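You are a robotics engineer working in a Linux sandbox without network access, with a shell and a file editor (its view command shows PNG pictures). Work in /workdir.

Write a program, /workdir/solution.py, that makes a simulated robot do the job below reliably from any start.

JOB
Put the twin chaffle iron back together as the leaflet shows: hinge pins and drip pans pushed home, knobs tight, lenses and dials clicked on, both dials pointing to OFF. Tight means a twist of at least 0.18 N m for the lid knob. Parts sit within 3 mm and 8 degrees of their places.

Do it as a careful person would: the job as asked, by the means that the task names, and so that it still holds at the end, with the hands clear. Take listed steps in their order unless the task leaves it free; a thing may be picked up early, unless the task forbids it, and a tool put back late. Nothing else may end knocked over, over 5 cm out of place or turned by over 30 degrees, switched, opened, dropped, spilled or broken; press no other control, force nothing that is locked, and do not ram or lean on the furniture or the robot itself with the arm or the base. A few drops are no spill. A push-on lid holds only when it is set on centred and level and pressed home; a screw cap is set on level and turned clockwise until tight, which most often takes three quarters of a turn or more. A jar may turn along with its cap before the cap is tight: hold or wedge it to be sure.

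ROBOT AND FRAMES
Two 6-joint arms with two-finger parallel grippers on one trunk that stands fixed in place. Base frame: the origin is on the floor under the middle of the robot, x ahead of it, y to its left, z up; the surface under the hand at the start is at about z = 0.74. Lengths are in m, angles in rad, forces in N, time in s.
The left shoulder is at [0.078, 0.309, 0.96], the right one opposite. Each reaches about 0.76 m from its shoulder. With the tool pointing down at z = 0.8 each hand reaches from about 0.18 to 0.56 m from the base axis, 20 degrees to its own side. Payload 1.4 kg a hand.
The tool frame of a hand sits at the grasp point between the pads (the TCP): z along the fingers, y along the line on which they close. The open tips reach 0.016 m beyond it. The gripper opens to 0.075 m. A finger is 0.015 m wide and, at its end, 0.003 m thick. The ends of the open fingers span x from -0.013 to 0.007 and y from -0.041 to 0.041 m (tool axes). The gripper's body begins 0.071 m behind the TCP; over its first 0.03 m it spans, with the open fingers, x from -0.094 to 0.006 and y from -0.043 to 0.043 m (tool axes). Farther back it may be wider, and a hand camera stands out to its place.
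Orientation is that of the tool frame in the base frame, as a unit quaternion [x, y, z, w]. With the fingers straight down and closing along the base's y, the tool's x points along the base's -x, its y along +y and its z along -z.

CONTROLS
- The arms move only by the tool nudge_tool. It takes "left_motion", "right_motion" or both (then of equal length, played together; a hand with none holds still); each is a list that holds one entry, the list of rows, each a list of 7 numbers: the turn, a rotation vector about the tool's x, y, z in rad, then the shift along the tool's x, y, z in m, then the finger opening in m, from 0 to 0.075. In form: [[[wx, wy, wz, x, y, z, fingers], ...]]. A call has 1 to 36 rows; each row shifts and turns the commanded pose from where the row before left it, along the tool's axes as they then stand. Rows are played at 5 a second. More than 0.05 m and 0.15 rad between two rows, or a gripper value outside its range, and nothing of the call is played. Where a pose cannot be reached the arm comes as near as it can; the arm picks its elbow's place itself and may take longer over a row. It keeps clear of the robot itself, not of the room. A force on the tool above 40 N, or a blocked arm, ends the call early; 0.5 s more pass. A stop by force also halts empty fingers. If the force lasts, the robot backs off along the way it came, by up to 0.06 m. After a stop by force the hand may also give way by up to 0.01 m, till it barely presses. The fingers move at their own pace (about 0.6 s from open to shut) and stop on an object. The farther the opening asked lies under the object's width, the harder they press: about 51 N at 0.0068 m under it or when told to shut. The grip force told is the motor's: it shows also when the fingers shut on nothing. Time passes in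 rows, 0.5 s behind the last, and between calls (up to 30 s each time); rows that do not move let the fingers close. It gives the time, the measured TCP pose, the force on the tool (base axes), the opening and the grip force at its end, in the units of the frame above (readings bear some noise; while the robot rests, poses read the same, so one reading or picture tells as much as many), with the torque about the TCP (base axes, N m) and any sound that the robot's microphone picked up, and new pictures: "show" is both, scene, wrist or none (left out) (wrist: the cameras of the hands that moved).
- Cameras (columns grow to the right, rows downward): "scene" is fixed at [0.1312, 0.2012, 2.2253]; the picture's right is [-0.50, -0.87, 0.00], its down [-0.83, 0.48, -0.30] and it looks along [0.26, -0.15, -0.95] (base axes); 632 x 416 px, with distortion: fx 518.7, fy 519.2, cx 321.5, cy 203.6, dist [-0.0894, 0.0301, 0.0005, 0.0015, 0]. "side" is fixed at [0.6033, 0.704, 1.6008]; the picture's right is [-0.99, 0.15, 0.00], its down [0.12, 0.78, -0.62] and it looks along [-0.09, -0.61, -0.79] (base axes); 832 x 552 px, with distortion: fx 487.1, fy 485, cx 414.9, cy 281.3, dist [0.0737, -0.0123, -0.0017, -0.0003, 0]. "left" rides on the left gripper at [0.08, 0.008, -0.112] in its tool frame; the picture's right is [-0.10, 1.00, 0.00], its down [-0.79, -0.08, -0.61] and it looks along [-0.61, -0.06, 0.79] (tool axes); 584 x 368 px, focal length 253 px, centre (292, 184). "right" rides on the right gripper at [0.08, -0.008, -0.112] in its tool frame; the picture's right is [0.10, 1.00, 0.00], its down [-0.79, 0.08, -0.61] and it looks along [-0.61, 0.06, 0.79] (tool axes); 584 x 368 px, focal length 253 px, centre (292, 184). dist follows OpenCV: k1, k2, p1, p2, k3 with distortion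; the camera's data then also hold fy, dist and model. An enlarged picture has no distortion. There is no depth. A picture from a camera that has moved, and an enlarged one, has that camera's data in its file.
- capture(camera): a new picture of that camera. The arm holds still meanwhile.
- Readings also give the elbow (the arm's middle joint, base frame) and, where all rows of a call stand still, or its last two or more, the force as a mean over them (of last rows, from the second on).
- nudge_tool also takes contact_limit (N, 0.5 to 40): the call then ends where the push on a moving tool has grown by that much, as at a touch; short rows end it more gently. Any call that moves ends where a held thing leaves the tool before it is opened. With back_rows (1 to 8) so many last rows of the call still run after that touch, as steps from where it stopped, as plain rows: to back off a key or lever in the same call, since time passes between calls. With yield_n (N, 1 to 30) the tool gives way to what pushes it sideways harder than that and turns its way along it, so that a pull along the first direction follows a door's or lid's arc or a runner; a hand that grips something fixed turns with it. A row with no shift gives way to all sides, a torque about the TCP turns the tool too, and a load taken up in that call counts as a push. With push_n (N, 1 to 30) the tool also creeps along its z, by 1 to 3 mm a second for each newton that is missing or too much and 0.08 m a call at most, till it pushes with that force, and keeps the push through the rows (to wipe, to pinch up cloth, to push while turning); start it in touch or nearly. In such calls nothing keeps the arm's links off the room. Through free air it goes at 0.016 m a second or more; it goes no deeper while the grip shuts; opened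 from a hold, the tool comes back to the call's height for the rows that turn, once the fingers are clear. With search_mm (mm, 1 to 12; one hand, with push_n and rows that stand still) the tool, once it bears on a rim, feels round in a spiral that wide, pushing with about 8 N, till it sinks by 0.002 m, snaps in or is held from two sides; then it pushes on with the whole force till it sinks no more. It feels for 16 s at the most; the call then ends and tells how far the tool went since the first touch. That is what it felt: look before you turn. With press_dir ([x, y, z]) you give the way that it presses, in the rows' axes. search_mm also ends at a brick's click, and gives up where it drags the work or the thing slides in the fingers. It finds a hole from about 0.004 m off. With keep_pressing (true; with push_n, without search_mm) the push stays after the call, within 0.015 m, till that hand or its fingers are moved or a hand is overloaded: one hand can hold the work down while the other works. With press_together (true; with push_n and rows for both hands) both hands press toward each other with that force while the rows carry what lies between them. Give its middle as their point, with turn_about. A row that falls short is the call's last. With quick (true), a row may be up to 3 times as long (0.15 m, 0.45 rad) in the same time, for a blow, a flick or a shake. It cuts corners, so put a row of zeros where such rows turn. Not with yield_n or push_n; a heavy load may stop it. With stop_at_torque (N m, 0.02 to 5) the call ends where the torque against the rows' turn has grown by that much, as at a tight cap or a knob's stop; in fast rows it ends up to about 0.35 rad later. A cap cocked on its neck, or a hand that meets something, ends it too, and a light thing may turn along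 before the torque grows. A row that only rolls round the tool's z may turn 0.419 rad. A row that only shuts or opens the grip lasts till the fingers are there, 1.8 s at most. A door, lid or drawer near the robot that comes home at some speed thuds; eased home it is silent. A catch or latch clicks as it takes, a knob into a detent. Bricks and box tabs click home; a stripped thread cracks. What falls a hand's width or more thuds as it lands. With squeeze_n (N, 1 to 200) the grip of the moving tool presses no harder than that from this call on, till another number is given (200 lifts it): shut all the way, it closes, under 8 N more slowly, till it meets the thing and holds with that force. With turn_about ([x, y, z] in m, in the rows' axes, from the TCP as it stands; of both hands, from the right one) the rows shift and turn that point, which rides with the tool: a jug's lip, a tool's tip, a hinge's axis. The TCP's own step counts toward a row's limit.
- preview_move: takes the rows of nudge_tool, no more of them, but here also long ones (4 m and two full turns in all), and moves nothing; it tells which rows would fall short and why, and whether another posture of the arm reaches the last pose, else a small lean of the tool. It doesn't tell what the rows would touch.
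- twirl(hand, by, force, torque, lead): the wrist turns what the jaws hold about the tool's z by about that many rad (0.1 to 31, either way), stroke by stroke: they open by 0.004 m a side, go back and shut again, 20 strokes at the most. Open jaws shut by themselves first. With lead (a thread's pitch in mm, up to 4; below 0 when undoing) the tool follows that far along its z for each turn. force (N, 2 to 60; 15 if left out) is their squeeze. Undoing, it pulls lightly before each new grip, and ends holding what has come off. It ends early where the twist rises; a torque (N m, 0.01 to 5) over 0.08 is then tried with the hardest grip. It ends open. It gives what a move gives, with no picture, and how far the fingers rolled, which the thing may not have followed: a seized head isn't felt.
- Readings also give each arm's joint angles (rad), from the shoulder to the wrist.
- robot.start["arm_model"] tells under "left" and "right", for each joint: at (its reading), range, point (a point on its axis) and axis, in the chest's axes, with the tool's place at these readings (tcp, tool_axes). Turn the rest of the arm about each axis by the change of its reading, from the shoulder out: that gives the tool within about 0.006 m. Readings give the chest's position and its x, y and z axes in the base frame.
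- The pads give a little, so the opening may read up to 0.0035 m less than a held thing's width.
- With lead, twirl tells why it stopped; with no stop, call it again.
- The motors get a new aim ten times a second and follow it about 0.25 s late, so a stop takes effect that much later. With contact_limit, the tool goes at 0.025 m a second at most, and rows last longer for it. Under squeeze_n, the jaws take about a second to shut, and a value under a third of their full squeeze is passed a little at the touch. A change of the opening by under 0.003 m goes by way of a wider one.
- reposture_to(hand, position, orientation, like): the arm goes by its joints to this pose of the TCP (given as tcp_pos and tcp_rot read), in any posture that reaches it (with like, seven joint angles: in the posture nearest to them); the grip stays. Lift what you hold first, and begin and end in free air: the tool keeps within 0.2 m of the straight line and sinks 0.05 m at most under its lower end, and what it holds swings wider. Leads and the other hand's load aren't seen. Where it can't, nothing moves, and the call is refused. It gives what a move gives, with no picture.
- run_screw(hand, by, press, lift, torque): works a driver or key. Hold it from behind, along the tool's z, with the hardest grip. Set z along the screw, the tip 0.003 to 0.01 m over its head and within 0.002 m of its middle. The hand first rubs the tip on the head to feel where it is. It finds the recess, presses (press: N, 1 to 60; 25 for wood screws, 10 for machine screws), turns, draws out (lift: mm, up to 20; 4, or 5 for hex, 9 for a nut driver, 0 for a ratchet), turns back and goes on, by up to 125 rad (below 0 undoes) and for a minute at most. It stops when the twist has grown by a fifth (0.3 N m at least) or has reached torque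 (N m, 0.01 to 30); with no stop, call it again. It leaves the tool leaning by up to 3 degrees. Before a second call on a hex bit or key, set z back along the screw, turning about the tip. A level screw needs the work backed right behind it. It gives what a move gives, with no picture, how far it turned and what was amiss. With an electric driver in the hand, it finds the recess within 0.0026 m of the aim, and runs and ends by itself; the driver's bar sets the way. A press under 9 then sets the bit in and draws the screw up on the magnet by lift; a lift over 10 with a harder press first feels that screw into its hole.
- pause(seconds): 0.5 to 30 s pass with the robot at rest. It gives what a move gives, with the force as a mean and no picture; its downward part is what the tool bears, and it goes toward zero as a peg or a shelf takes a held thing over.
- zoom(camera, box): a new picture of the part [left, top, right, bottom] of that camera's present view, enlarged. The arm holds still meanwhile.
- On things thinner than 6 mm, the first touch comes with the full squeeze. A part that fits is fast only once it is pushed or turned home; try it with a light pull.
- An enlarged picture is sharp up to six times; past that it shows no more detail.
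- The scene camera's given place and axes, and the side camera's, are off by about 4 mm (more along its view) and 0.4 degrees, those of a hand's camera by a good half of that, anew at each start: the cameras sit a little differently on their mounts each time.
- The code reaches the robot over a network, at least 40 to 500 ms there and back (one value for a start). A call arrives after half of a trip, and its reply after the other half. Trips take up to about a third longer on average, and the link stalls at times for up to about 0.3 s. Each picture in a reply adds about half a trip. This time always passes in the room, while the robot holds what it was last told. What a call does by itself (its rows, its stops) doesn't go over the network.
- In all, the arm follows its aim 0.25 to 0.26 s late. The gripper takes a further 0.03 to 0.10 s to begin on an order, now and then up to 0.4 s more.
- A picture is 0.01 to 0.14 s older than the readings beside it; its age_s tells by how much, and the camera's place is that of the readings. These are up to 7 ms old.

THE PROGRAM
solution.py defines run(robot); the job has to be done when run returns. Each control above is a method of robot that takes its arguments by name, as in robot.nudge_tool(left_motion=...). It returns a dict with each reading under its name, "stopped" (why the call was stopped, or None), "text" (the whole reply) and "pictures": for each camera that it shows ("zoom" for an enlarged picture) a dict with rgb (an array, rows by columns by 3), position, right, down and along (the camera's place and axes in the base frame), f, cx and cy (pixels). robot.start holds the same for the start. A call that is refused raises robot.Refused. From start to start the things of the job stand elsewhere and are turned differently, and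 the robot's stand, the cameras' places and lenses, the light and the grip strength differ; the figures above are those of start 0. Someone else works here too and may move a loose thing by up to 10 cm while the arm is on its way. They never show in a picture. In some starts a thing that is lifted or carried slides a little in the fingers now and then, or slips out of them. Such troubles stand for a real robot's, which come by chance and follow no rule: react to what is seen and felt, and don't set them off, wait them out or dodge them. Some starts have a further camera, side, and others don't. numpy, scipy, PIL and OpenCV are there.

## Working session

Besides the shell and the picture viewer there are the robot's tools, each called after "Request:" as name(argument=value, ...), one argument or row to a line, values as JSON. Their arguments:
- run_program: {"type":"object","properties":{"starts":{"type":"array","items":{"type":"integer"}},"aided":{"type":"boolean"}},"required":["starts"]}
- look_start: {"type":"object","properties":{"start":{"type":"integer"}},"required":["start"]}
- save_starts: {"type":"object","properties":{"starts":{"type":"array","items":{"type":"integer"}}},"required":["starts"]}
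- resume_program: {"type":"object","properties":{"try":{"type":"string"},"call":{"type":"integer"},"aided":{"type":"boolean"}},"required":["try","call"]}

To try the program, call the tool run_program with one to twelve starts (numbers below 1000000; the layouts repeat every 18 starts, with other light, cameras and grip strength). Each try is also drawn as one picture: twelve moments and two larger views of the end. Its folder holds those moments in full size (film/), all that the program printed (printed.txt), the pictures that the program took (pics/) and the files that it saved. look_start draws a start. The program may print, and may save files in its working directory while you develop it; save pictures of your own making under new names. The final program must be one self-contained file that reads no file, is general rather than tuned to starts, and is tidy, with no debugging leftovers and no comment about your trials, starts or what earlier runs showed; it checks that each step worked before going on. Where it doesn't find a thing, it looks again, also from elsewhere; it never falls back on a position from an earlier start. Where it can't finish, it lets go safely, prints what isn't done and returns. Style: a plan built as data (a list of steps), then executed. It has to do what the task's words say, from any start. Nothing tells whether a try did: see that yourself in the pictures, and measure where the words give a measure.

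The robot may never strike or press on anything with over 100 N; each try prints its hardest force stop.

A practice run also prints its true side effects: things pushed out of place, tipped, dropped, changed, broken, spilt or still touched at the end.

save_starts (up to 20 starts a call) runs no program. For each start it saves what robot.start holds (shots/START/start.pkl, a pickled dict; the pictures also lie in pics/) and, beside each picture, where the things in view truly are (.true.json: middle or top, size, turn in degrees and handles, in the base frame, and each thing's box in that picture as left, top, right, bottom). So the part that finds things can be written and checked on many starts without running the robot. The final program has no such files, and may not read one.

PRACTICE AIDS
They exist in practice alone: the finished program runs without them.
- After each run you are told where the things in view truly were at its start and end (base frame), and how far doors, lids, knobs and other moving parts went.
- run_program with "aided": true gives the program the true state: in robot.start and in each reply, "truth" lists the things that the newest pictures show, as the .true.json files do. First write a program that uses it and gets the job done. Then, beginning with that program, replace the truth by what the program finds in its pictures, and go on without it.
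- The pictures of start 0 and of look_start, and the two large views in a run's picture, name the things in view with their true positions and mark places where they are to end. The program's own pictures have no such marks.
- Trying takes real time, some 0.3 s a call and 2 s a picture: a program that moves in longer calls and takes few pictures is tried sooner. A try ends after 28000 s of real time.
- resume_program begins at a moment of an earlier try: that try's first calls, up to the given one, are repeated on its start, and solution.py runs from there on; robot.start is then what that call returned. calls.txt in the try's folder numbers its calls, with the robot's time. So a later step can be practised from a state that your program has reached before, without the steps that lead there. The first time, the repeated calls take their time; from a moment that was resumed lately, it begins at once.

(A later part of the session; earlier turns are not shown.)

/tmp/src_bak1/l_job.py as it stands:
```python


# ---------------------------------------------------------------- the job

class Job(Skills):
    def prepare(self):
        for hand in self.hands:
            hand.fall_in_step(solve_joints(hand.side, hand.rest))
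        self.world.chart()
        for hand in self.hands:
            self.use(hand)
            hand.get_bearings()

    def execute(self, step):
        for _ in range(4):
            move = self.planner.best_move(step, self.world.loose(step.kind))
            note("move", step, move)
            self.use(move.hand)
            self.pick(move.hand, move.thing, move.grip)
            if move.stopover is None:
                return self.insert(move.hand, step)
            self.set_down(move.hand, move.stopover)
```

View /tmp/a.png

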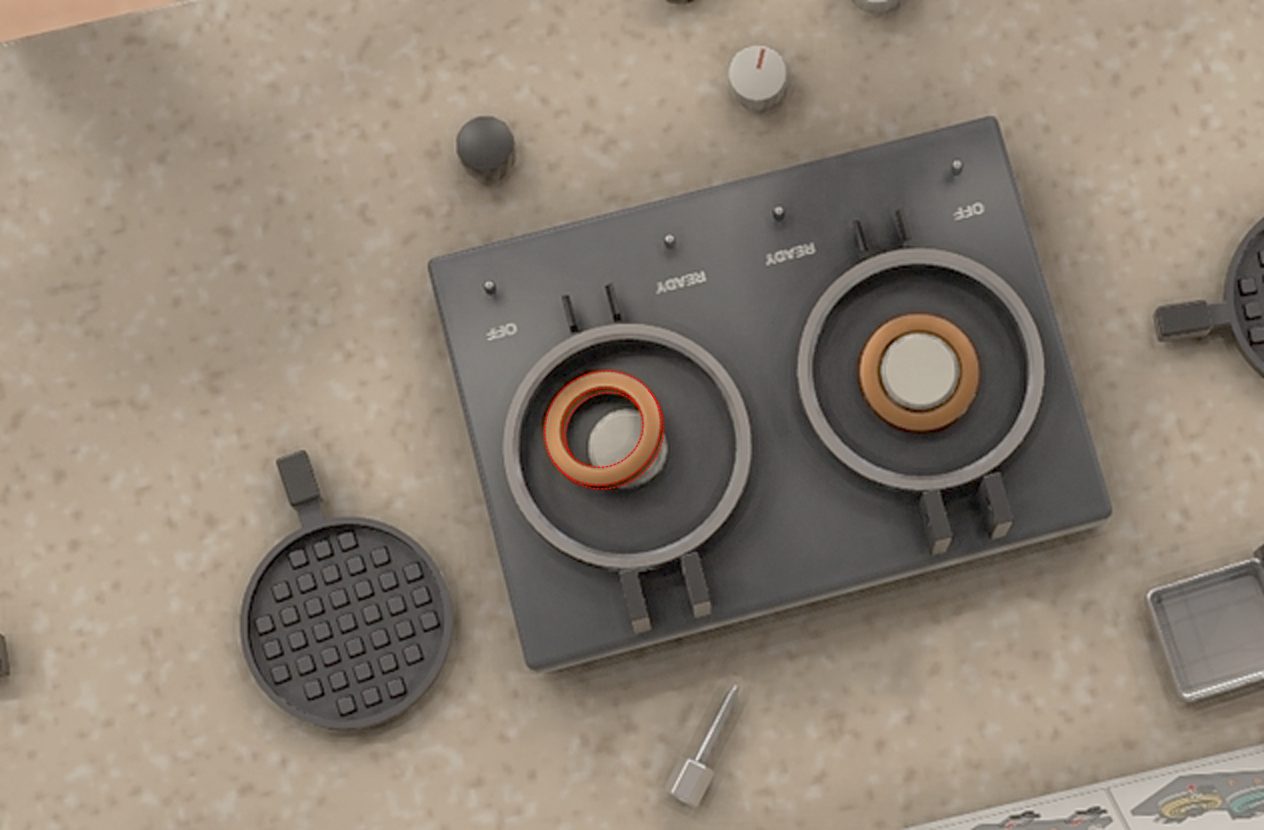

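```bash
cd /workdir; ls; wc -l src/*.py; cat dev/go.sh; cat dev/m.sh; cat dev/hooks.py; cat dev/r1.py
```

```text
dev
pics
runs
shots
solution.py
src
start0
   222 src/a_geom.py
   139 src/b_shape_core.py
   202 src/c_fit.py
   107 src/d_map.py
   219 src/e_arm.py
   254 src/f_parts.py
    83 src/f_steps.py
    82 src/g_find.py
   230 src/h_world.py
   167 src/i_hand.py
   335 src/j_planner.py
   430 src/k_skills.py
   222 src/l_job.py
     7 src/z_run.py
  2699 total
#!/bin/bash
# go.sh 'json' [devfile]
cd /workdir; echo "$1" > dev/cfg.json; dev/m.sh hooks.py ${2:-r1.py}; python3 -c "import ast;ast.parse(open('solution.py').read())"
#!/bin/bash
cd /workdir; cat src/[a-y]_*.py > solution.py; for f in "$@"; do cat dev/$f >> solution.py; done


import pickle, time, os, sys, json
np.set_printoptions(precision=1, suppress=True, linewidth=200)
exec(open('/workdir/dev/tools.py').read())
LOG = open('log.txt', 'w')
CTX = {'n': 0, 'calls': 0, 't': 0, 'truth': None}
CFG = json.load(open('/workdir/dev/cfg.json'))
def log(*a):
    print(*a, file=LOG, flush=True)
def mmv(t):
    return np.r_[t[:3] * 1e3, t[3:] / DEG].round(1) if len(t) == 6 else (np.asarray(t) * 1e3).round(1)
class Counted:
    def __init__(self, robot):
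        self._r = robot; self.start = robot.start; self.Refused = robot.Refused
    def __getattr__(self, name):
        f = getattr(self._r, name)
        def call(**k):
            CTX['calls'] += 1
            r = f(**k); CTX['t'] = r.get('time', CTX['t'])
            if r.get('truth'): CTX['truth'] = r['truth']
            for l in r['text'].split('\n'):
                if not l.startswith(('left', 'right', 'time', 'chest', 'stops so', 'stopped')) and name in ('nudge_tool', 'pause'): log('   TEXT', l[:200])
            if 'reach' in r['text'] and name != 'preview_move': log('   REACH', [l[:400] for l in r['text'].split('\n') if 'reach' in l])
            return r
        return call
def note(what, *a):
    if what == 'TRACED':
        t = a[0]; W = CTX['job'].world; mid = 0.5 * (t.kind.shape.hull.min(0) + t.kind.shape.hull.max(0))
        log('  TRACED', t.kind.name, 'rel', ((apply(t.pose, mid) - W.base.pose[:3, 3]) * 1e3).round(0), 'tilt %.0f yaw %.0f' % (tilt_of(t.pose) / DEG, yaw_of(t.pose) / DEG), f't={CTX["t"]:.0f} cpu={time.process_time():.0f}')
    elif a and isinstance(a[0], Thing):
        thing, views, fit, shows = a; CTX['n'] += 1
        sd = np.sqrt(np.diag(fit.cover))
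        if what == 'fall':
            J = CTX['job']; os.makedirs('f', exist_ok=True)
            h = min(J.hands, key=lambda h: apart(h.pose, views[0].pose)); scene = views[0].pose[2, 3] > 1.6
            pickle.dump(dict(kind=thing.kind.name, pose=thing.pose, fit=fit.pose, things=[(t.kind.name, t.pose) for t in J.world.things if t is not thing], hand=None if scene else (h.width, h.pose), colour=(J.world if scene else h).table_colour, views=[(v.rgb, v.focal, v.centre, v.pose) for v in views]), open(f'f/{CTX["n"]:03d}.pkl', 'wb'))
            if scene and CTX['robot'].start.get('truth'):
                CTX['robot'].capture(camera='scene'); b = [t for t in CTX['truth'] if 'base' in t['name']]
                for t in CTX['truth']:
                    if b and KINDS.get(t['name']) is thing.kind: log('    true', t['name'], ((np.array(t['centre']) - np.r_[b[0]['centre'][:2], TABLE]) * 1e3).round(0), 'tilt', t['tilt'], 'yaw', t['yaw'])
        (CFG.get('fits', 1) or fit.seen < 0.4 or what in ('seated', 'fall')) and log(f' {what} #{CTX["n"]} {thing.kind.name} seen={fit.seen:.2f} n={fit.count} shows={shows if shows is None else round(float(shows),2)} d', mmv(twist_between(thing.pose, fit.pose)), 'sd', mmv(sd)[:3])
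        if CFG.get('pics') and (CFG['pics'] > 1 or what in ('seated', 'fall') or fit.seen < 0.5):
            os.makedirs('o', exist_ok=True); J = CTX['job']
            h = min(J.hands, key=lambda h: np.linalg.norm(h.pose[:3, 3] - views[0].pose[:3, 3]))
            others = [h.solid] + J.world.solids(thing)
            cv2.imwrite(f'o/{CTX["n"]:03d}.jpg', np.hstack([overlay(v, [(thing.kind.shape, fit.pose)], others=others) for v in views])[..., ::-1], [1, 92])
    elif what == 'move':
        st, m = a
        log(f'MOVE t={CTX["t"]:.0f} {st}', m and (m.hand.name, round(float(m.cost), 1), m.thing.pose[:2, 3].round(3).tolist(), 'DRAG' if m.dragged else 'grip', int(m.grip), 'tilt', round(math.degrees(math.acos(-(m.thing.kind.drags if m.dragged else m.thing.kind.grips).poses[m.grip][2, 2]))), m.stopover is not None and m.stopover[:2, 3].round(2).tolist()))
    elif what == 'survey':
        log('  survey', ' '.join('%s(%.0f,%.0f)' % (n.split()[-1], p[0] * 1e3, p[1] * 1e3) for n, p in a[0]))
        if CTX['robot'].start.get('truth'):
            CTX['robot'].capture(camera='scene')
            P = np.array([apply(t.pose, 0.5 * (t.kind.shape.hull.min(0) + t.kind.shape.hull.max(0))) for t in CTX['job'].world.things])
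            b = [t for t in CTX['truth'] if 'base' in t['name']]
            if b: P[:, :2] += b[0]['centre'][:2] - P[0, :2]
            for t in CTX['truth']:
                if np.linalg.norm(P - t['centre'], axis=1).min() > 0.012 or (t['tilt'] > 4 and 'pin' not in t['name']): log('  TRUTH-ODD', t['name'], t['centre'], 'yaw', t['yaw'], 'tilt', t['tilt'])
    elif what == 'truth':
        truth(*a)
    elif what == 'text':
        if CFG.get('text'): log(a[0])
    else:
        what == 'SETBACK' and not isinstance(a[1], Setback) and log(__import__('traceback').format_exc())
        log(' ', what, *[mmv(x) if isinstance(x, np.ndarray) else round(float(x), 2) if isinstance(x, float) else x for x in a], *([f't={CTX["t"]:.0f} call={CTX["calls"]}'] if what.isupper() else []))
def truth(camera='scene', only=''):
    if not CTX['robot'].start.get('truth'): return
    CTX['robot'].capture(camera=camera); out = []
    b = [t for t in CTX['truth'] if 'base' in t['name']]
    if not b: return log('  TRUTH no base')
    B = CTX['job'].world.base.pose.copy(); B[:2, 3] = b[0]['centre'][:2]
    for t in CTX['truth']:
        c = apply(inverse(B), t['centre']) * 1e3
        if abs(c[0]) < 160 and abs(c[1]) < 140 and 'base' not in t['name'] and re.search(only, t['name']):
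            out.append('%s(%.0f,%.0f,%.0f|%s)' % (t['name'].replace('waffle ', '').replace('iron ', ''), *c, '%.0f,%.0f' % (wrap(t['yaw'] * DEG - yaw_of(B)) / DEG, t['tilt'])))
    log('  TRUTH', b[0]['centre'][:2], *out)
import re
_look = Hand.look
def look(self):
    before = self.pose; v = _look(self)
    if CFG.get('v', 0) or not v.located: log(f'    look {self.name} located={v.located} innov', mmv(twist_between(before, self.pose)))
    return v
Hand.look = look
_follow = Arm.follow
def follow(self, poses, wrench=None, *a, **k):
    try:
        return _follow(self, poses, wrench, *a, **k)
    finally:
        r = self.reply
        if CFG.get('v', 0) or r['stopped']: log(f'    {"press" if wrench is not None else "follow"} {self.name[0]} t={r["time"]:.0f} n={len(poses)} err', mmv(twist_between(poses[-1], self.pose)), 'lag', ((self.aim - self.joints) * 1e3).round(0), 'F', np.array(r[self.name + '_wrist_force']).round(0), 'w=%.1f' % (self.width * 1e3), r['stopped'] or '')
Arm.follow = follow
_travel = Hand.travel
RNG = np.random.default_rng(int.from_bytes(os.getcwd().encode(), 'little') % 100003)
def travel(self, goal, *a, **k):
    if self.load and CTX.get('drops', 0) > 0 and apart(goal, self.pose) > 0.12:
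        CTX['drops'] -= 1
        def cut(poses, opening=None):
            del self.follow
            n = int(np.clip(len(poses) * RNG.uniform(0.4, 0.95), 2, len(poses) - 3))
            self.follow(poses[:n]); self.follow(poses[n:n + 3], opening=self.width + 0.012)
            log('  DROPPED', self.load.kind.name, 'rel', ((self.load.pose - self.world.base.pose)[:3, 3] * 1e3).round(0))
            raise Setback('dropped on purpose')
        self.follow = cut
    try:
        return _travel(self, goal, *a, **k)
    finally:
        self.__dict__.pop('follow', None)
Hand.travel = travel
def _named():
    d = {k: v for k, v in globals().items() if isinstance(v, Kind) or (isinstance(v, type) and v.__module__ == Kind.__module__)}
    d.update({f'step{i}': s for i, s in enumerate(PLAN)}); d['robot'] = CTX['robot']
    return d
def save_state(job, name):
    ids = {id(v): k for k, v in _named().items()}
    class P(pickle.Pickler):
        def persistent_id(self, o): return ids.get(id(o))
    m = job.world.map; job.world.map = None
    if not os.path.exists('map.pkl'):
        with open('map.pkl', 'wb') as f: P(f).dump(m)
    for h in job.hands: h.reply = {k: v for k, v in h.reply.items() if k != 'pictures'}
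    with open(f'{name}.pkl', 'wb') as f: P(f).dump((job, CTX['calls']))
    job.world.map = m
    log(f'STATE {name} call={CTX["calls"]} t={CTX["t"]:.0f} cpu={time.process_time():.0f}')
def load_state(path):
    d = _named()
    class U(pickle.Unpickler):
        def persistent_load(self, k): return d[k]
    job, CTX['calls'] = U(open(path, 'rb')).load()
    job.world.map = U(open(os.path.join(os.path.dirname(path), 'map.pkl'), 'rb')).load()
    return job
def run(robot):
    CTX['robot'] = robot = Counted(robot)
    if CFG.get('resume'):
        job = CTX['job'] = load_state('/workdir/runs/%s/s%d.pkl' % tuple(CFG['resume'])); first = CFG['resume'][1]
    else:
        job = CTX['job'] = Job(robot); first = 0
    for i in CFG.get('steps') or range(first, CFG.get('last', len(SCHEDULE))):
        if i: save_state(job, f's{i}')
        CTX['drops'] = int(i not in (0, 3) and RNG.random() < CFG.get('drop', 0))
        if not job.execute(SCHEDULE[i]):
            log('GAVEUP', SCHEDULE[i].name); print('GAVEUP', SCHEDULE[i].name); break
    save_state(job, f's{i+1}')
    CTX['drops'] = 0; job.leave()
    truth()
    import resource
    log('END t=%.0f cpu=%.0f mem=%d' % (CTX['t'], time.process_time(), resource.getrusage(0).ru_maxrss / 1e3))
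```

```bash
cd /workdir; cat src/l_job.py src/z_run.py
```

```text
# ---------------------------------------------------------------- the job

class Job(Skills):
    """Executes the tasks of the schedule. Each tells whether it is done; if not, or after a setback, it is tried anew."""
    TRIES = 10

    @property
    def mishaps(self):
        return Setback, self.world.robot.Refused, ArithmeticError, LookupError, ValueError, cv2.error

    def execute(self, task):
        upset = False
        for _ in range(self.TRIES):
            try:
                if upset:
                    self.recover()
                upset = False
                if task.action(self, *task.arguments):
                    self.planner.shunned.clear()
                    return True
            except self.mishaps as why:
                note("SETBACK", task.name, why)
                self.planner.shunned += [hand.pose for hand in self.hands if not hand.parked]
                upset = True
        return False

    def prepare(self):
        for hand in self.hands:
            hand.fall_in_step(solve_joints(hand.side, hand.rest))
        self.world.chart()
        for hand in self.hands:
            self.use(hand)
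            hand.get_bearings()
        for kind in World.SOUGHT:
            for _ in range(self.world.missing(kind)):
                self.seek(kind)
        return True

    def look_around(self):
        self.use(None)
        self.world.survey()
        note("survey", [(t.kind.name, t.pose[:2, 3].round(3).tolist()) for t in self.world.things if not t.step])

    def make_room(self, steps):
        """Slides the base to where the hands reach the seats of these steps and all parts."""
        for _ in range(4):
            move = self.planner.best_slide(steps)
            note("move", "base", move)
            if move is None:
                break
            zone = swept(BASE.shape, self.world.base.pose, move.stopover)
            for thing in self.world.within(zone):
                self.put_aside(thing, zone)
            self.look_around()
            if not self.world.within(zone):
                self.drag(move)
                self.look_around()
        return True

    def put_aside(self, thing, *zones):
        move = self.planner.best_aside(thing, zones)
        note("move", "aside " + thing.kind.name, move)
        if move is None:
            raise Setback(f"the {thing.kind.name} cannot be put aside")
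        self.pick(move)
        self.set_down(move.hand, move.stopover)

    def fit(self, step):
        """Brings a step's part into its seat and makes it fast; tells whether it, and the lid that it goes on, sit well."""
        thing, below = self.world.part(step), step.on or step.over
        if thing is None and below and not self.fit(below):
            return False
        if step.on and not (thing and thing.fast):
            self.world.part(step.on).checked = False
        thing = thing or self.carry(step)
        if step.finish in ("shove", "screw") and not thing.fast:
            getattr(self, step.finish)(thing)
            thing.fast = True
        if step.on and not self.fit(step.on):
            return False
        thing.checked = thing.checked or step.kind in (KNOB, LENS) or self.sits_well(thing)
        return thing.checked

    def review(self, steps):
        """Looks at the parts of these steps from above, and more closely at any that seems amiss."""
        self.use(None)
        for thing in filter(None, map(self.world.part, steps)):
            thing.checked = False
            with contextlib.suppress(Setback):
                thing.checked = self.judge(self.world, thing) == "well"
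        return all(self.fit(step) for step in steps)

    def carry(self, step):
        """Brings a part to the step's seat, by way of stopovers if need be; one that is there already is set in anew."""
        if not self.world.part(step) and not self.world.loose(step.kind):
            self.seek(step.kind)
            self.tidy()
        for _ in range(6):
            placed, loose = self.world.part(step), self.world.loose(step.kind)
            in_lane = [thing for thing in self.world.within(self.planner.lane(step)) if thing in loose]
            for thing in in_lane[placed is None:]:
                self.put_aside(thing)
            move = self.planner.best_move(step, [placed] if placed else in_lane[:1] or loose)
            note("move", step, move)
            if move is None:
                break
            if move.dragged:
                self.drag(move)
                self.look_around()
                continue
            self.pick(move)
            if move.stopover is None:
                self.insert(move.hand, step)
                return move.thing
            self.set_down(move.hand, move.stopover)
        raise Setback(f"there is no way to bring the {step} to its seat")

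    def sits_well(self, thing):
        """Whether a part is in its seat. If it is not, it is set right, or left to be pushed again."""
        fault, riders = self.inspect(thing), self.world.riders(thing)
        if fault == "well":
            return True
        note("FAULT", str(thing.step), fault)
        thing.faults += 1
        if thing.kind is DIAL or riders and (fault == "aside" or any(rider.kind is KNOB for rider in riders)):
            self.align(thing)
        elif thing.step.finish == "shove" and thing.faults % 2:
            thing.fast = False
        else:
            for rider in riders:
                self.put_aside(rider)
            self.carry(thing.step)
        return False

    def judge(self, eye, thing):
        """Whether a part sits "well", "aside" or "high"; None if this eye cannot tell."""
        fit, base = self.sight_placed(eye, thing)
        lying = inverse(base @ thing.step.seat) @ fit.pose
        off, tilt = (apply(lying, AXLE) - AXLE) / MM, tilt_of(lying) * (thing.kind is not PIN)
        yaw, doubt = yaw_of(lying) * (thing.kind.repeat > 0), np.sqrt(np.diag(fit.cover)[:2]).max()
        note("offset", thing.kind.name, getattr(eye, "name", "scene"), off * MM, round(tilt / DEG, 1), round(yaw / DEG, 1), round(doubt / MM, 1))
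        if doubt > MM:
            return None
        if abs(off[2]) > 2.6 or tilt > 5 * DEG:
            return "high"
        return "aside" if np.linalg.norm(off[:2]) > thing.step.within or abs(yaw) > 4.5 * DEG else "well"

    def eyes(self, thing):
        """Brings one eye after the other to where it sees a part; a dial's pointer is read by the scene camera."""
        if thing.kind is DIAL:
            self.use(None)
            yield from [self.world] * 2
        yield from [hand for hand in self.hands if apart(hand.pose, thing.pose) < 0.16]
        yield from self.onlookers(thing)

    def inspect(self, thing):
        """The verdict on a part on the base; a fault is confirmed from a second side."""
        step, verdicts = thing.step, []
        for eye in self.eyes(thing):
            with contextlib.suppress(Setback):
                verdicts += filter(None, [self.judge(eye, thing)])
            if "well" in verdicts or len(verdicts) > 1:
                break
        if not verdicts:
            if not thing.fast and not self.world.riders(thing):
                self.quarry, thing.step = thing, None
            raise Setback(f"the {step} does not show in its place")
        return verdicts[-1]

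    def free(self, hand):
        """Sets down what a hand still holds and draws it back; a part that it has lost may have shifted those that lie free."""
        if hand.load:
            hand.grip(0)
            if hand.empty:
                note("LOST", hand.load.kind.name, hand.load.pose[:3, 3])
                hand.unload()
                for thing in self.world.things:
                    thing.checked &= thing.fast
            else:
                self.set_down(hand, self.planner.best_rest(hand))
        if not hand.parked:
            hand.grip(max(hand.opening, hand.width + PLAY, 0.02))
            hand.glide(backed(hand.pose, 0.03), 0.006, wrench=self.TOUCH)

    def tidy(self):
        """Looks at the whole table and stands up what has tumbled."""
        self.look_around()
        for thing in [thing for thing in self.world.loose() if thing.askew]:
            self.put_aside(thing)
            self.look_around()

    def recover(self):
        for hand in self.hands:
            self.free(hand)
        if self.quarry in self.world.loose():
            self.trace(self.quarry)
        self.tidy()

    def leave(self):
        """Empties the hands and takes them clear of the table."""
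        for hand in self.hands:
            for action in (self.free, Hand.park) * 2:
                with contextlib.suppress(*self.mishaps):
                    action(hand)


@dataclass
class Task:
    name: str
    action: callable
    arguments: tuple = ()


SCHEDULE = [
    Task("find the parts", Job.prepare),
    *(Task(f"fit the {step}", Job.fit, (step,)) for step in PLAN[:2]),
    Task("bring the base within reach", Job.make_room, (PLAN[2:],)),
    *(Task(f"fit the {step}", Job.fit, (step,)) for step in PLAN[2:]),
    Task("look the iron over", Job.review, ([step for step in PLAN if step.kind in (TEAL, YELLOW, PIN, DIAL, PAN)],)),
]


def run(robot):
    job = Job(robot)
    undone = list(itertools.dropwhile(job.execute, SCHEDULE))
    job.leave()
    print("Not done: " + "; ".join(task.name for task in undone) if undone else "The iron is put together.")
```

```bash
cd /workdir; cat src/k_skills.py
```

```text
# ---------------------------------------------------------------- skills

TIGHT = 0.26


def likeliest(fitting):
    """The fit near what was expected or, if that is poor and a wider search does clearly better, the fit from that."""
    near = fitting(False)
    far = fitting(True) if near.seen < 0.62 else near
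    if far.seen > 1.2 * near.seen + 0.03: note("wide", near.seen, far.seen, twist_between(near.pose, far.pose))
    return far if far.seen > 1.2 * near.seen + 0.03 else near


class Track:
    """The straight way of a part into a seat. An offset on it is two lengths across it and the way still to go."""

    def __init__(self, step, seat, base):
        self.step, self.seat, self.base, self.key = step, seat, base, np.array(step.key) * MM
        across = np.cross(step.way, (1, 0, 0) if step.way[2] else UP)
        self.axes = np.array([np.cross(step.way, across), across, -step.way])
        self.hover = np.array([0, 0, (step.entry + 3) * MM - (step.seat[:3, 3] - seat[:3, 3]) @ step.way])

    @property
    def way(self):
        return self.base[:3, :3] @ self.step.way

    def place(self, offset):
        return self.base @ shift(offset @ self.axes) @ self.seat

    def offset(self, pose):
        return self.axes @ (apply(inverse(self.base) @ pose, self.key) - apply(self.seat, self.key))


class Skills:
    """What the hands can do with the parts and the base. The quarry is the thing that a hand last went for."""
    SEEN = 0.25
    TOUCH = np.zeros(6)

    def __init__(self, robot):
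        self.world = World(robot)
        self.hands = [Hand(robot, name, self.world) for name in ("left", "right")]
        self.planner, self.quarry = Planner(self.world, self.hands), None

    def use(self, hand):
        for other in self.hands:
            if other is not hand:
                other.park()

    # ---- looking

    def sight(self, hand, thing, shift_mm):
        """Measures a thing that stands free; gives its pose in the hand's present reckoning."""
        views, turn_deg = hand.close_views(thing.surround), shift_mm * MM / DEG / thing.kind.shape.radius
        if thing is self.world.base:
            return self.sight_base(hand, views)
        standing = not thing.askew
        fit = hand.see(thing, views, *(((shift_mm, shift_mm, 0.1), (0.05, 0.05, turn_deg)) if standing else (shift_mm, 2)))
        note("sight", thing, views, fit, None)
        if fit.seen < self.SEEN:
            raise Setback(f"the {thing.kind.name} is not where it was")
        thing.pose = level(fit.pose) if standing else fit.pose
        return fit.pose

    def sight_base(self, eye, views):
        """Measures the base in the views of an eye, a hand or the world's scene camera; gives its pose in that eye's reckoning."""
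        fit = eye.see(self.world.base, views, (2, 2, 0.1), (0.05, 0.05, 0.7))
        note("base", self.world.base, views, fit, None)
        if fit.count < 40:
            return self.world.base.pose
        if fit.seen < self.SEEN:
            raise Setback("the base is not where it was")
        self.world.move(self.world.base, level(fit.pose))
        return fit.pose

    def sight_load(self, hand, views, shift_mm=0.3, turn_deg=(0.7, 1.5, 0.7)):
        """Measures the part in the fingers anew, also allowing that it has slid."""
        fit = likeliest(lambda widely: hand.see_load(views, *(((4, 1, 4), (3, 7, 3)) if widely else (shift_mm, turn_deg))))
        note("load", hand.load, views, fit, None)
        if fit.seen < self.SEEN:
            raise Setback(f"the {hand.load.kind.name} has moved in the fingers")
        hand.hold(hand.load, fit.pose)

    def sight_track(self, hand, track):
        """Measures the base and the held part in the same pictures."""
        around_key = np.vstack([around(0.03, z, 8) + track.key for z in (0, 0.01)])
        views = hand.close_views(np.vstack([apply(hand.load.pose, np.vstack([around_key, hand.load.kind.shape.hull])),
                                            apply(self.world.base.pose @ track.step.seat, around_key)]))
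        track.base = self.sight_base(hand, views)
        self.sight_load(hand, views)

    def sight_placed(self, eye, thing):
        """Measures a part on the base against the base; gives the fit and the base's pose in the eye's present reckoning."""
        step, views = thing.step, eye.close_views(thing.surround)
        base = self.sight_base(eye, views)
        prior = base @ step.guided(inverse(self.world.base.pose) @ thing.pose)
        fit = likeliest(lambda widely: eye.fit(thing, views, prior, step.leeway(base, prior, widely)))
        note("seated", thing, views, fit, None)
        if fit.seen < self.SEEN:
            raise Setback(f"the {step} does not show in its place")
        fit.pose = base @ step.guided(inverse(base) @ fit.pose)
        self.world.move(thing, self.world.base.pose @ inverse(base) @ fit.pose)
        return fit, base

    def onlookers(self, thing):
        """Brings a hand to where it sees a thing, three times over and each time from another side."""
        for hand, pose in itertools.islice(self.planner.viewpoints(thing), 3):
            self.use(hand)
            hand.travel(pose, 0.06)
            yield hand

    def likeliest_fall(self, eye, thing, scatter):
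        """The fit, in an eye's pictures, of a part that may lie anyhow and about so far from its pose."""
        shape, falls = thing.kind.shape, self.world.falls(thing, scatter)
        views = eye.close_views(around(shape.radius + 2.5 * scatter, falls[:, 2, 3].mean(), 8, *thing.pose[:2, 3]))
        colours, paint = Colours(views[-1], eye.table_colour), next(iter(shape.spots))

        def painted(poses):
            return colours.at(paint, apply(poses, shape.bulk)).mean(1)

        def merit(fit):
            return fit.seen * fit.count / (fit.count + 30) * (1 + painted(fit.pose[None])[0]) * self.world.rests(thing, fit.pose)

        picks = np.argsort(-(0.1 + painted(falls)) * self.world.random.uniform(0.6, 1, len(falls)))[:120]
        fits = sorted((eye.fit(thing, views, pose, spread(4, 7)) for pose in (thing.pose, *falls[picks])), key=merit)
        fit = max((eye.fit(thing, views, fit.pose, spread(2, 5)) for fit in fits[-8:]), key=merit)
        note("fall", thing, views, fit, merit(fit))
        return fit

    def trace(self, thing):
        """Finds out how a loose part lies that fell or did not show as it should; it is struck off unless two eyes agree on it."""
        self.use(None)
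        self.quarry, found = thing, False
        for eye in itertools.chain([self.world], self.onlookers(thing)):
            fit, middle = self.likeliest_fall(eye, thing, 0.008 if found else 0.03), thing.kind.shape.bulk.mean(0)
            agreed = found and np.linalg.norm(apply(fit.pose, middle) - apply(thing.pose, middle)) < 0.012
            found = fit.seen > 0.42
            if found:
                standing = tilt_of(fit.pose) < 6 * DEG and fit.pose[2, 3] < TABLE + 4 * MM
                thing.pose = level(fit.pose) if standing else fit.pose
                if agreed:
                    note("TRACED", thing)
                    return True
        self.world.things.remove(thing)
        return False

    def sweep(self):
        """Eyes with their pictures of the table: the scene camera, then each hand from a few places."""
        self.use(None)
        yield self.world, TableMap(self.world.overview()).view
        for hand in self.hands:
            for pose in hand.lookouts():
                self.use(hand)
                hand.travel(pose, WIDE, 0.029)
                yield hand, hand.look()

    def seek(self, kind):
        """Looks all over the table for a missing part, and traces whatever has its colours."""
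        for eye, view in self.sweep():
            colours = Colours(view, eye.table_colour)
            known = view.covered([*self.world.solids(), *(hand.solid for hand in self.hands if hand is eye)], 3)
            colours.rule_out(known | ~self.world.table_mask(view))
            pose, score = colours.best_place(kind, TABLE)
            note("seek", kind.name, getattr(eye, "name", "scene"), score, pose[:3, 3])
            if score > 0.35:
                self.world.things.append(Thing(kind, pose))
                if self.trace(self.world.things[-1]):
                    return

    # ---- carrying

    def approach(self, hand, thing, grip, opening):
        """Brings the fingers to a grip, measuring the thing on the way; gives its pose in the hand's present reckoning."""
        self.use(hand)
        self.quarry = thing
        hand.travel(backed(thing.pose @ grip, 0.06), opening)
        pose = self.sight(hand, thing, 3)
        hand.glide(backed(pose @ grip, 0.022))
        pose = self.sight(hand, thing, 0.8)
        hand.settle(pose @ grip, 1.5 * MM)
        return pose

    def pick(self, move):
        hand, thing, grips = move.hand, move.thing, move.thing.kind.grips
        pose = self.approach(hand, thing, grips.poses[move.grip], grips.openings[move.grip])
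        hand.grip(0, squeeze_n=200)
        if not -4.5 * MM < hand.width - grips.widths[move.grip] < 2 * MM:
            hand.grip(grips.openings[move.grip])
            raise Setback(f"the fingers did not close on the {thing.kind.name}")
        views = hand.close_views(thing.surround)
        step, thing.step, thing.fast, thing.checked = thing.step, None, False, False
        hand.hold(thing, pose)
        hand.lag.weigh(thing.kind.weight, 0.6)
        self.sight_load(hand, views, (0.6, 1.5, 0.6), (1, 0.7, 1.5))
        if step:
            self.withdraw(hand, step)
        hand.glide(raised(hand.pose, 0.015))

    def withdraw(self, hand, step):
        """Draws the held part out of its seat; one that sticks is left there."""
        way = self.world.base.pose[:3, :3] @ step.way
        depth = (hand.load.pose - self.world.base.pose @ step.seat)[:3, 3] @ way + (step.entry + 6) * MM
        if depth > 0:
            goal = shift(-depth * way) @ hand.pose
            hand.glide(goal, 0.005, wrench=np.r_[-step.force * way, 0, 0, 0])
            hand.glide(hand.pose, wrench=self.TOUCH)
            if (hand.pose - goal)[:3, 3] @ way > 7 * MM:
                hand.load.step = step
                self.let_go(hand)
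                raise Setback(f"the {step} sticks")

    def let_go(self, hand):
        hand.grip(hand.width + PLAY + 2 * MM)
        if hand.load: note("weight", round(hand.lag.state[-1], 2))
        hand.unload()
        hand.glide(backed(hand.pose, 0.03), 0.006)

    def set_down(self, hand, pose):
        thing = hand.load
        hand.travel(raised(pose, 0.025) @ inverse(hand.held))
        with contextlib.suppress(Setback):
            self.sight_load(hand, hand.close_views(thing.surround))
        hand.settle(raised(pose, 0.005) @ inverse(hand.held), 2 * MM)
        hand.glide(pose @ inverse(hand.held), 0.003, wrench=np.r_[-UP, 0, 0, 0], at=hand.burden)
        thing.pose = level(thing.pose)
        self.let_go(hand)

    def drag(self, move):
        """Slides a thing over the table, pinched or hooked by the shut fingertips."""
        hand, thing, drags = move.hand, move.thing, move.thing.kind.drags
        slide, opening = (move.stopover - thing.pose)[:3, 3], drags.openings[move.grip]
        force, squeeze = (7 * unit(slide) + 4 * UP, 200) if thing is self.world.base else (-1.5 * UP * (opening == 0), 12)
        self.approach(hand, thing, drags.poses[move.grip], opening)
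        hand.grip(0, squeeze_n=squeeze)
        start, lead = hand.pose, np.zeros(3)
        note("drag", hand.width * 1e3, opening * 1e3, slide)
        for _ in range(3):
            hand.glide(shift(slide + lead) @ start, 0.01, wrench=np.r_[force, 0, 0, 0], at=TIPS)
            short = (slide - (hand.pose - start)[:3, 3]) * (1, 1, 0)
            note("short", short)
            if np.linalg.norm(short) < 8 * MM:
                break
            lead = np.clip(lead + short, -0.04, 0.04)
        hand.glide(hand.pose, wrench=self.TOUCH)
        note("dragged", twist_between(start, hand.pose))
        self.world.move(thing, shift(*(hand.pose - start)[:2, 3], 0) @ thing.pose)
        hand.grip(opening)
        hand.glide(backed(hand.pose, 0.035), 0.006)

    # ---- fitting

    def peck(self, hand, track, goal, force=0.0):
        """Takes the held part to an offset on its track, pressing it on with this force; gives the offset reached."""
        free = not force and goal[2] > track.hover[2] - 1.5 * MM
        hand.glide(track.place(goal) @ inverse(hand.held), 0.004, wrench=None if free else np.r_[force * track.way, 0, 0, 0],
                   at=apply(hand.held, track.key))
        note("peck", goal, force, "found", track.offset(hand.load.pose))
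        return track.offset(hand.load.pose)

    def insert(self, hand, step):
        """Lines the held part up before its seat, takes it in and lets it go."""
        thing, hand.heard, drift = hand.load, "", self.world.drift(step)
        track = Track(step, drift @ self.planner.best_seat(hand, step), self.world.base.pose)
        hand.travel(raised(track.place(track.hover), 0.04) @ inverse(hand.held))
        self.sight_track(hand, track)
        track = Track(step, drift @ self.planner.best_seat(hand, step, hand.load.pose), track.base)
        ready = track.place(track.hover + (0, 0, (2 + 5 * (step.finish == "shove")) * MM)) @ inverse(hand.held)
        if step.finish == "shove":
            hand.glide(raised(ready, 0.035))
        hand.settle(ready, 2.5 * MM)
        self.sight_track(hand, track)
        try:
            now = self.work_in(hand, track)
            if step.finish == "centre":
                self.centre(hand, track, now)
            if step.finish == "click":
                self.click(hand, track, now)
        except Setback:
            if not hand.empty:
                self.withdraw(hand, step)
            elif step.finish == "shove" and track.offset(thing.pose)[2] < track.hover[2] / 2:
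                thing.step = step
            raise
        thing.step, thing.fast = step, step.finish == "click"
        lying = track.place(np.array([0, 0, max(now[2], 0) * (step.finish in ("shove", "screw"))]))
        try:
            self.let_go(hand)
        finally:
            hand.unload()
            thing.pose = self.world.base.pose @ inverse(track.base) @ lying

    def work_in(self, hand, track):
        """Takes the held part in by short pecks, each a little aside if the last one stuck; gives the offset reached."""
        step, now = track.step, track.offset(hand.load.pose)
        for _ in range(3):
            if np.linalg.norm(now[:2]) > 1.0 * MM or abs(now[2] - track.hover[2]) > 2.5 * MM:
                now = self.peck(hand, track, track.hover)
        if np.linalg.norm(now[:2]) > 6 * MM:
            raise Setback(f"the {step} cannot be lined up")
        misses, bias, aside, stride = 0, np.zeros(2), np.zeros(2), 8 * MM
        while now[2] > step.slack * MM:
            before, goal = now, np.r_[aside + bias, max(now[2] - stride, (step.slack - 4.5) * MM)]
            now, stride = self.peck(hand, track, goal), 12 * MM
            bias = np.clip(bias + 0.35 * (aside - now[:2]), -2 * MM, 2 * MM)
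            if now[2] > step.slack * MM and before[2] - now[2] < 0.6 * (before[2] - goal[2]):
                before, now = now, self.peck(hand, track, np.r_[0.5 * (now[:2] + aside), now[2] - MM], step.force)
                if now[2] > max(before[2] - 2.5 * MM, step.slack * MM):
                    misses, stride = misses + 1, 8 * MM
                    if misses > 12:
                        raise Setback(f"the {step} does not go in")
                    aside = 0.7 * MM * math.sqrt(misses - 1) * np.array([math.cos(2.4 * misses), math.sin(2.4 * misses)])
                    self.peck(hand, track, np.r_[aside + bias, min(before[2] + 4 * MM, track.hover[2] + MM)])
                    if misses % 3 == 0:
                        self.sight_track(hand, track)
                    now = track.offset(hand.load.pose)
        return now

    def centre(self, hand, track, now):
        """Sets a part that its seat does not guide down anew until it is in the middle."""
        bias = np.zeros(2)
        for _ in range(5):
            if np.linalg.norm(now[:2]) < 1.1 * MM:
                break
            self.peck(hand, track, np.r_[bias, 4 * MM])
            now = self.peck(hand, track, np.r_[bias, -1.5 * MM])
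            bias -= 0.5 * now[:2]

    def click(self, hand, track, now):
        """Presses the held part down harder and harder until it snaps on."""
        for force in (3, 6, 9, 12, 15):
            if "snap" not in hand.heard:
                self.peck(hand, track, np.r_[now[:2], 0], force)
        hand.glide(hand.pose, wrench=self.TOUCH)
        if "snap" not in hand.heard:
            raise Setback(f"the {track.step} does not click on")

    def shove(self, thing):
        """Pushes a part home with the shut fingertips."""
        step = thing.step

        def course(base, pose):
            way = base[:3, :3] @ step.way
            heel = pose @ np.r_[np.array(thing.kind.heel) * MM, 1]
            return heel[:3], way, ((base @ step.seat)[:3, 3] - pose[:3, 3]) @ way

        heel, way, distance = course(self.world.base.pose, thing.pose)
        hand, tool = self.planner.best_push(thing, heel, way, distance, 5 * MM)
        self.use(hand)
        hand.travel(raised(shift(-9 * MM * way) @ tool, 0.035), 0)
        fit, base = self.sight_placed(hand, thing)
        seen, way, distance = course(base, fit.pose)
        start, home = shift(seen - heel - 8 * MM * way) @ tool, shift(seen - heel + distance * way) @ tool
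        hand.settle(start, 1.5 * MM)
        hand.glide(home, 0.004, wrench=self.TOUCH)
        with contextlib.suppress(Setback):
            for force in (3, 6, 9, 12)[:3 + (thing.faults > 0)]:
                hand.follow([home] * 3, np.r_[force * way, 0, 0, 0], TIPS)
                note("shove", force, (apply(hand.pose, TIPS) - apply(home, TIPS)) @ base[:3, :3])
                if (apply(hand.pose, TIPS) - apply(home, TIPS)) @ way > (4 + force) * MM:
                    break
        hand.follow([home] * 2, self.TOUCH)
        thing.pose = shift(np.clip((apply(hand.pose, TIPS) - apply(start, TIPS)) @ way - 8 * MM, 0, distance) * way) @ thing.pose
        hand.glide(shift(-10 * MM * way) @ home, 0.006, wrench=self.TOUCH)
        hand.glide(raised(hand.pose, 0.035))

    def screw(self, thing):
        """Turns a knob clockwise by long strokes with a light squeeze and, once it resists, by short ones with a harder squeeze.

        The first stroke is made with open fingers, to tell the twist from the joints' friction.
        """
        hand, grips = self.planner.best_stroke(thing)
        wide, yaw = thing.kind.grips.widths[0] + 4 * PLAY, yaw_of(thing.pose)

        def aim():
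            fit, base = self.sight_placed(hand, thing)
            return flat_pose(*fit.pose[:2, 3], (base @ thing.step.seat)[2, 3] + 2 * MM, yaw) @ grips

        def stroke(tools, squeeze):
            hand.follow([tool for tool in tools[::-1] if np.linalg.norm(tool - tools[0]) < np.linalg.norm(hand.pose - tools[0])] + [tools[0]])
            if np.linalg.norm(apply(hand.pose, TIPS) - apply(tools[0], TIPS)) > 2 * MM:
                hand.settle(tools[0], 1.5 * MM)
            if squeeze:
                hand.grip(0, squeeze_n=squeeze)
                if hand.width < 0.02:
                    raise Setback(f"the fingers did not close on the {thing.step}")
            hand.follow(tools, np.r_[-1.5 * UP * (squeeze > 0), 0, 0, 0], inverse(grips[0])[:3, 3])
            moment = hand.reply[hand.name + "_moment"][2]
            note("turn", squeeze, moment, hand.width * 1e3, twist_between(tools[-1], hand.pose), hand.reply[hand.name + "_wrist_force"])
            hand.grip(wide)
            return moment

        self.use(hand)
        hand.travel(backed(thing.pose @ grips[0], 0.035), wide)
        tools = aim()
        hand.settle(tools[0], 1.5 * MM)
        idle, twists, squeeze = stroke(tools, 0), [0.0], 0
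        while sum(twist > TIGHT for twist in twists) < 2:
            if len(twists) * len(grips) > 500:
                raise Setback(f"the {thing.step} does not get tight")
            if twists[-1] < 0.1:
                squeeze = 14
                twists.append(stroke(tools, squeeze) - idle)
            else:
                tools, squeeze = aim(), np.clip(squeeze + 8 * (twists[-1] < 1.15 * TIGHT), 25, 46).item()
                twists.append(stroke(tools[-5:], squeeze) - idle)
        hand.glide(backed(hand.pose, 0.035), 0.006)

    def align(self, thing):
        """Shifts and turns a part on the base, keeping its height and lean, until it is seen to be in its place."""
        move, grips = self.planner.best_take(thing), thing.kind.grips
        if move is None:
            raise Setback(f"the {thing.step} cannot be gripped")
        hand = move.hand
        self.approach(hand, thing, grips.poses[move.grip], grips.openings[move.grip])
        hand.grip(0, squeeze_n=15)
        goal = hand.pose
        for _ in range(6):
            fit, base = self.sight_placed(hand, thing)
            now, place = level(fit.pose), level(base @ thing.step.seat)
            off, before = twist_between(now, place), hand.pose
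            note("align", off)
            if np.linalg.norm(off[:2]) < 0.8 * MM and abs(off[5]) < 2 * DEG or np.linalg.norm((goal - before)[:3, 3]) > 0.02:
                break
            goal = place @ inverse(now) @ goal
            hand.glide(goal, 0.003, wrench=self.TOUCH)
            change = twist_between(fit.pose, hand.pose @ inverse(before) @ fit.pose)
            self.world.move(thing, twisted(thing.pose, change * (1, 1, 0, 0, 0, 1)))
        hand.glide(hand.pose, wrench=self.TOUCH)
        self.let_go(hand)
```

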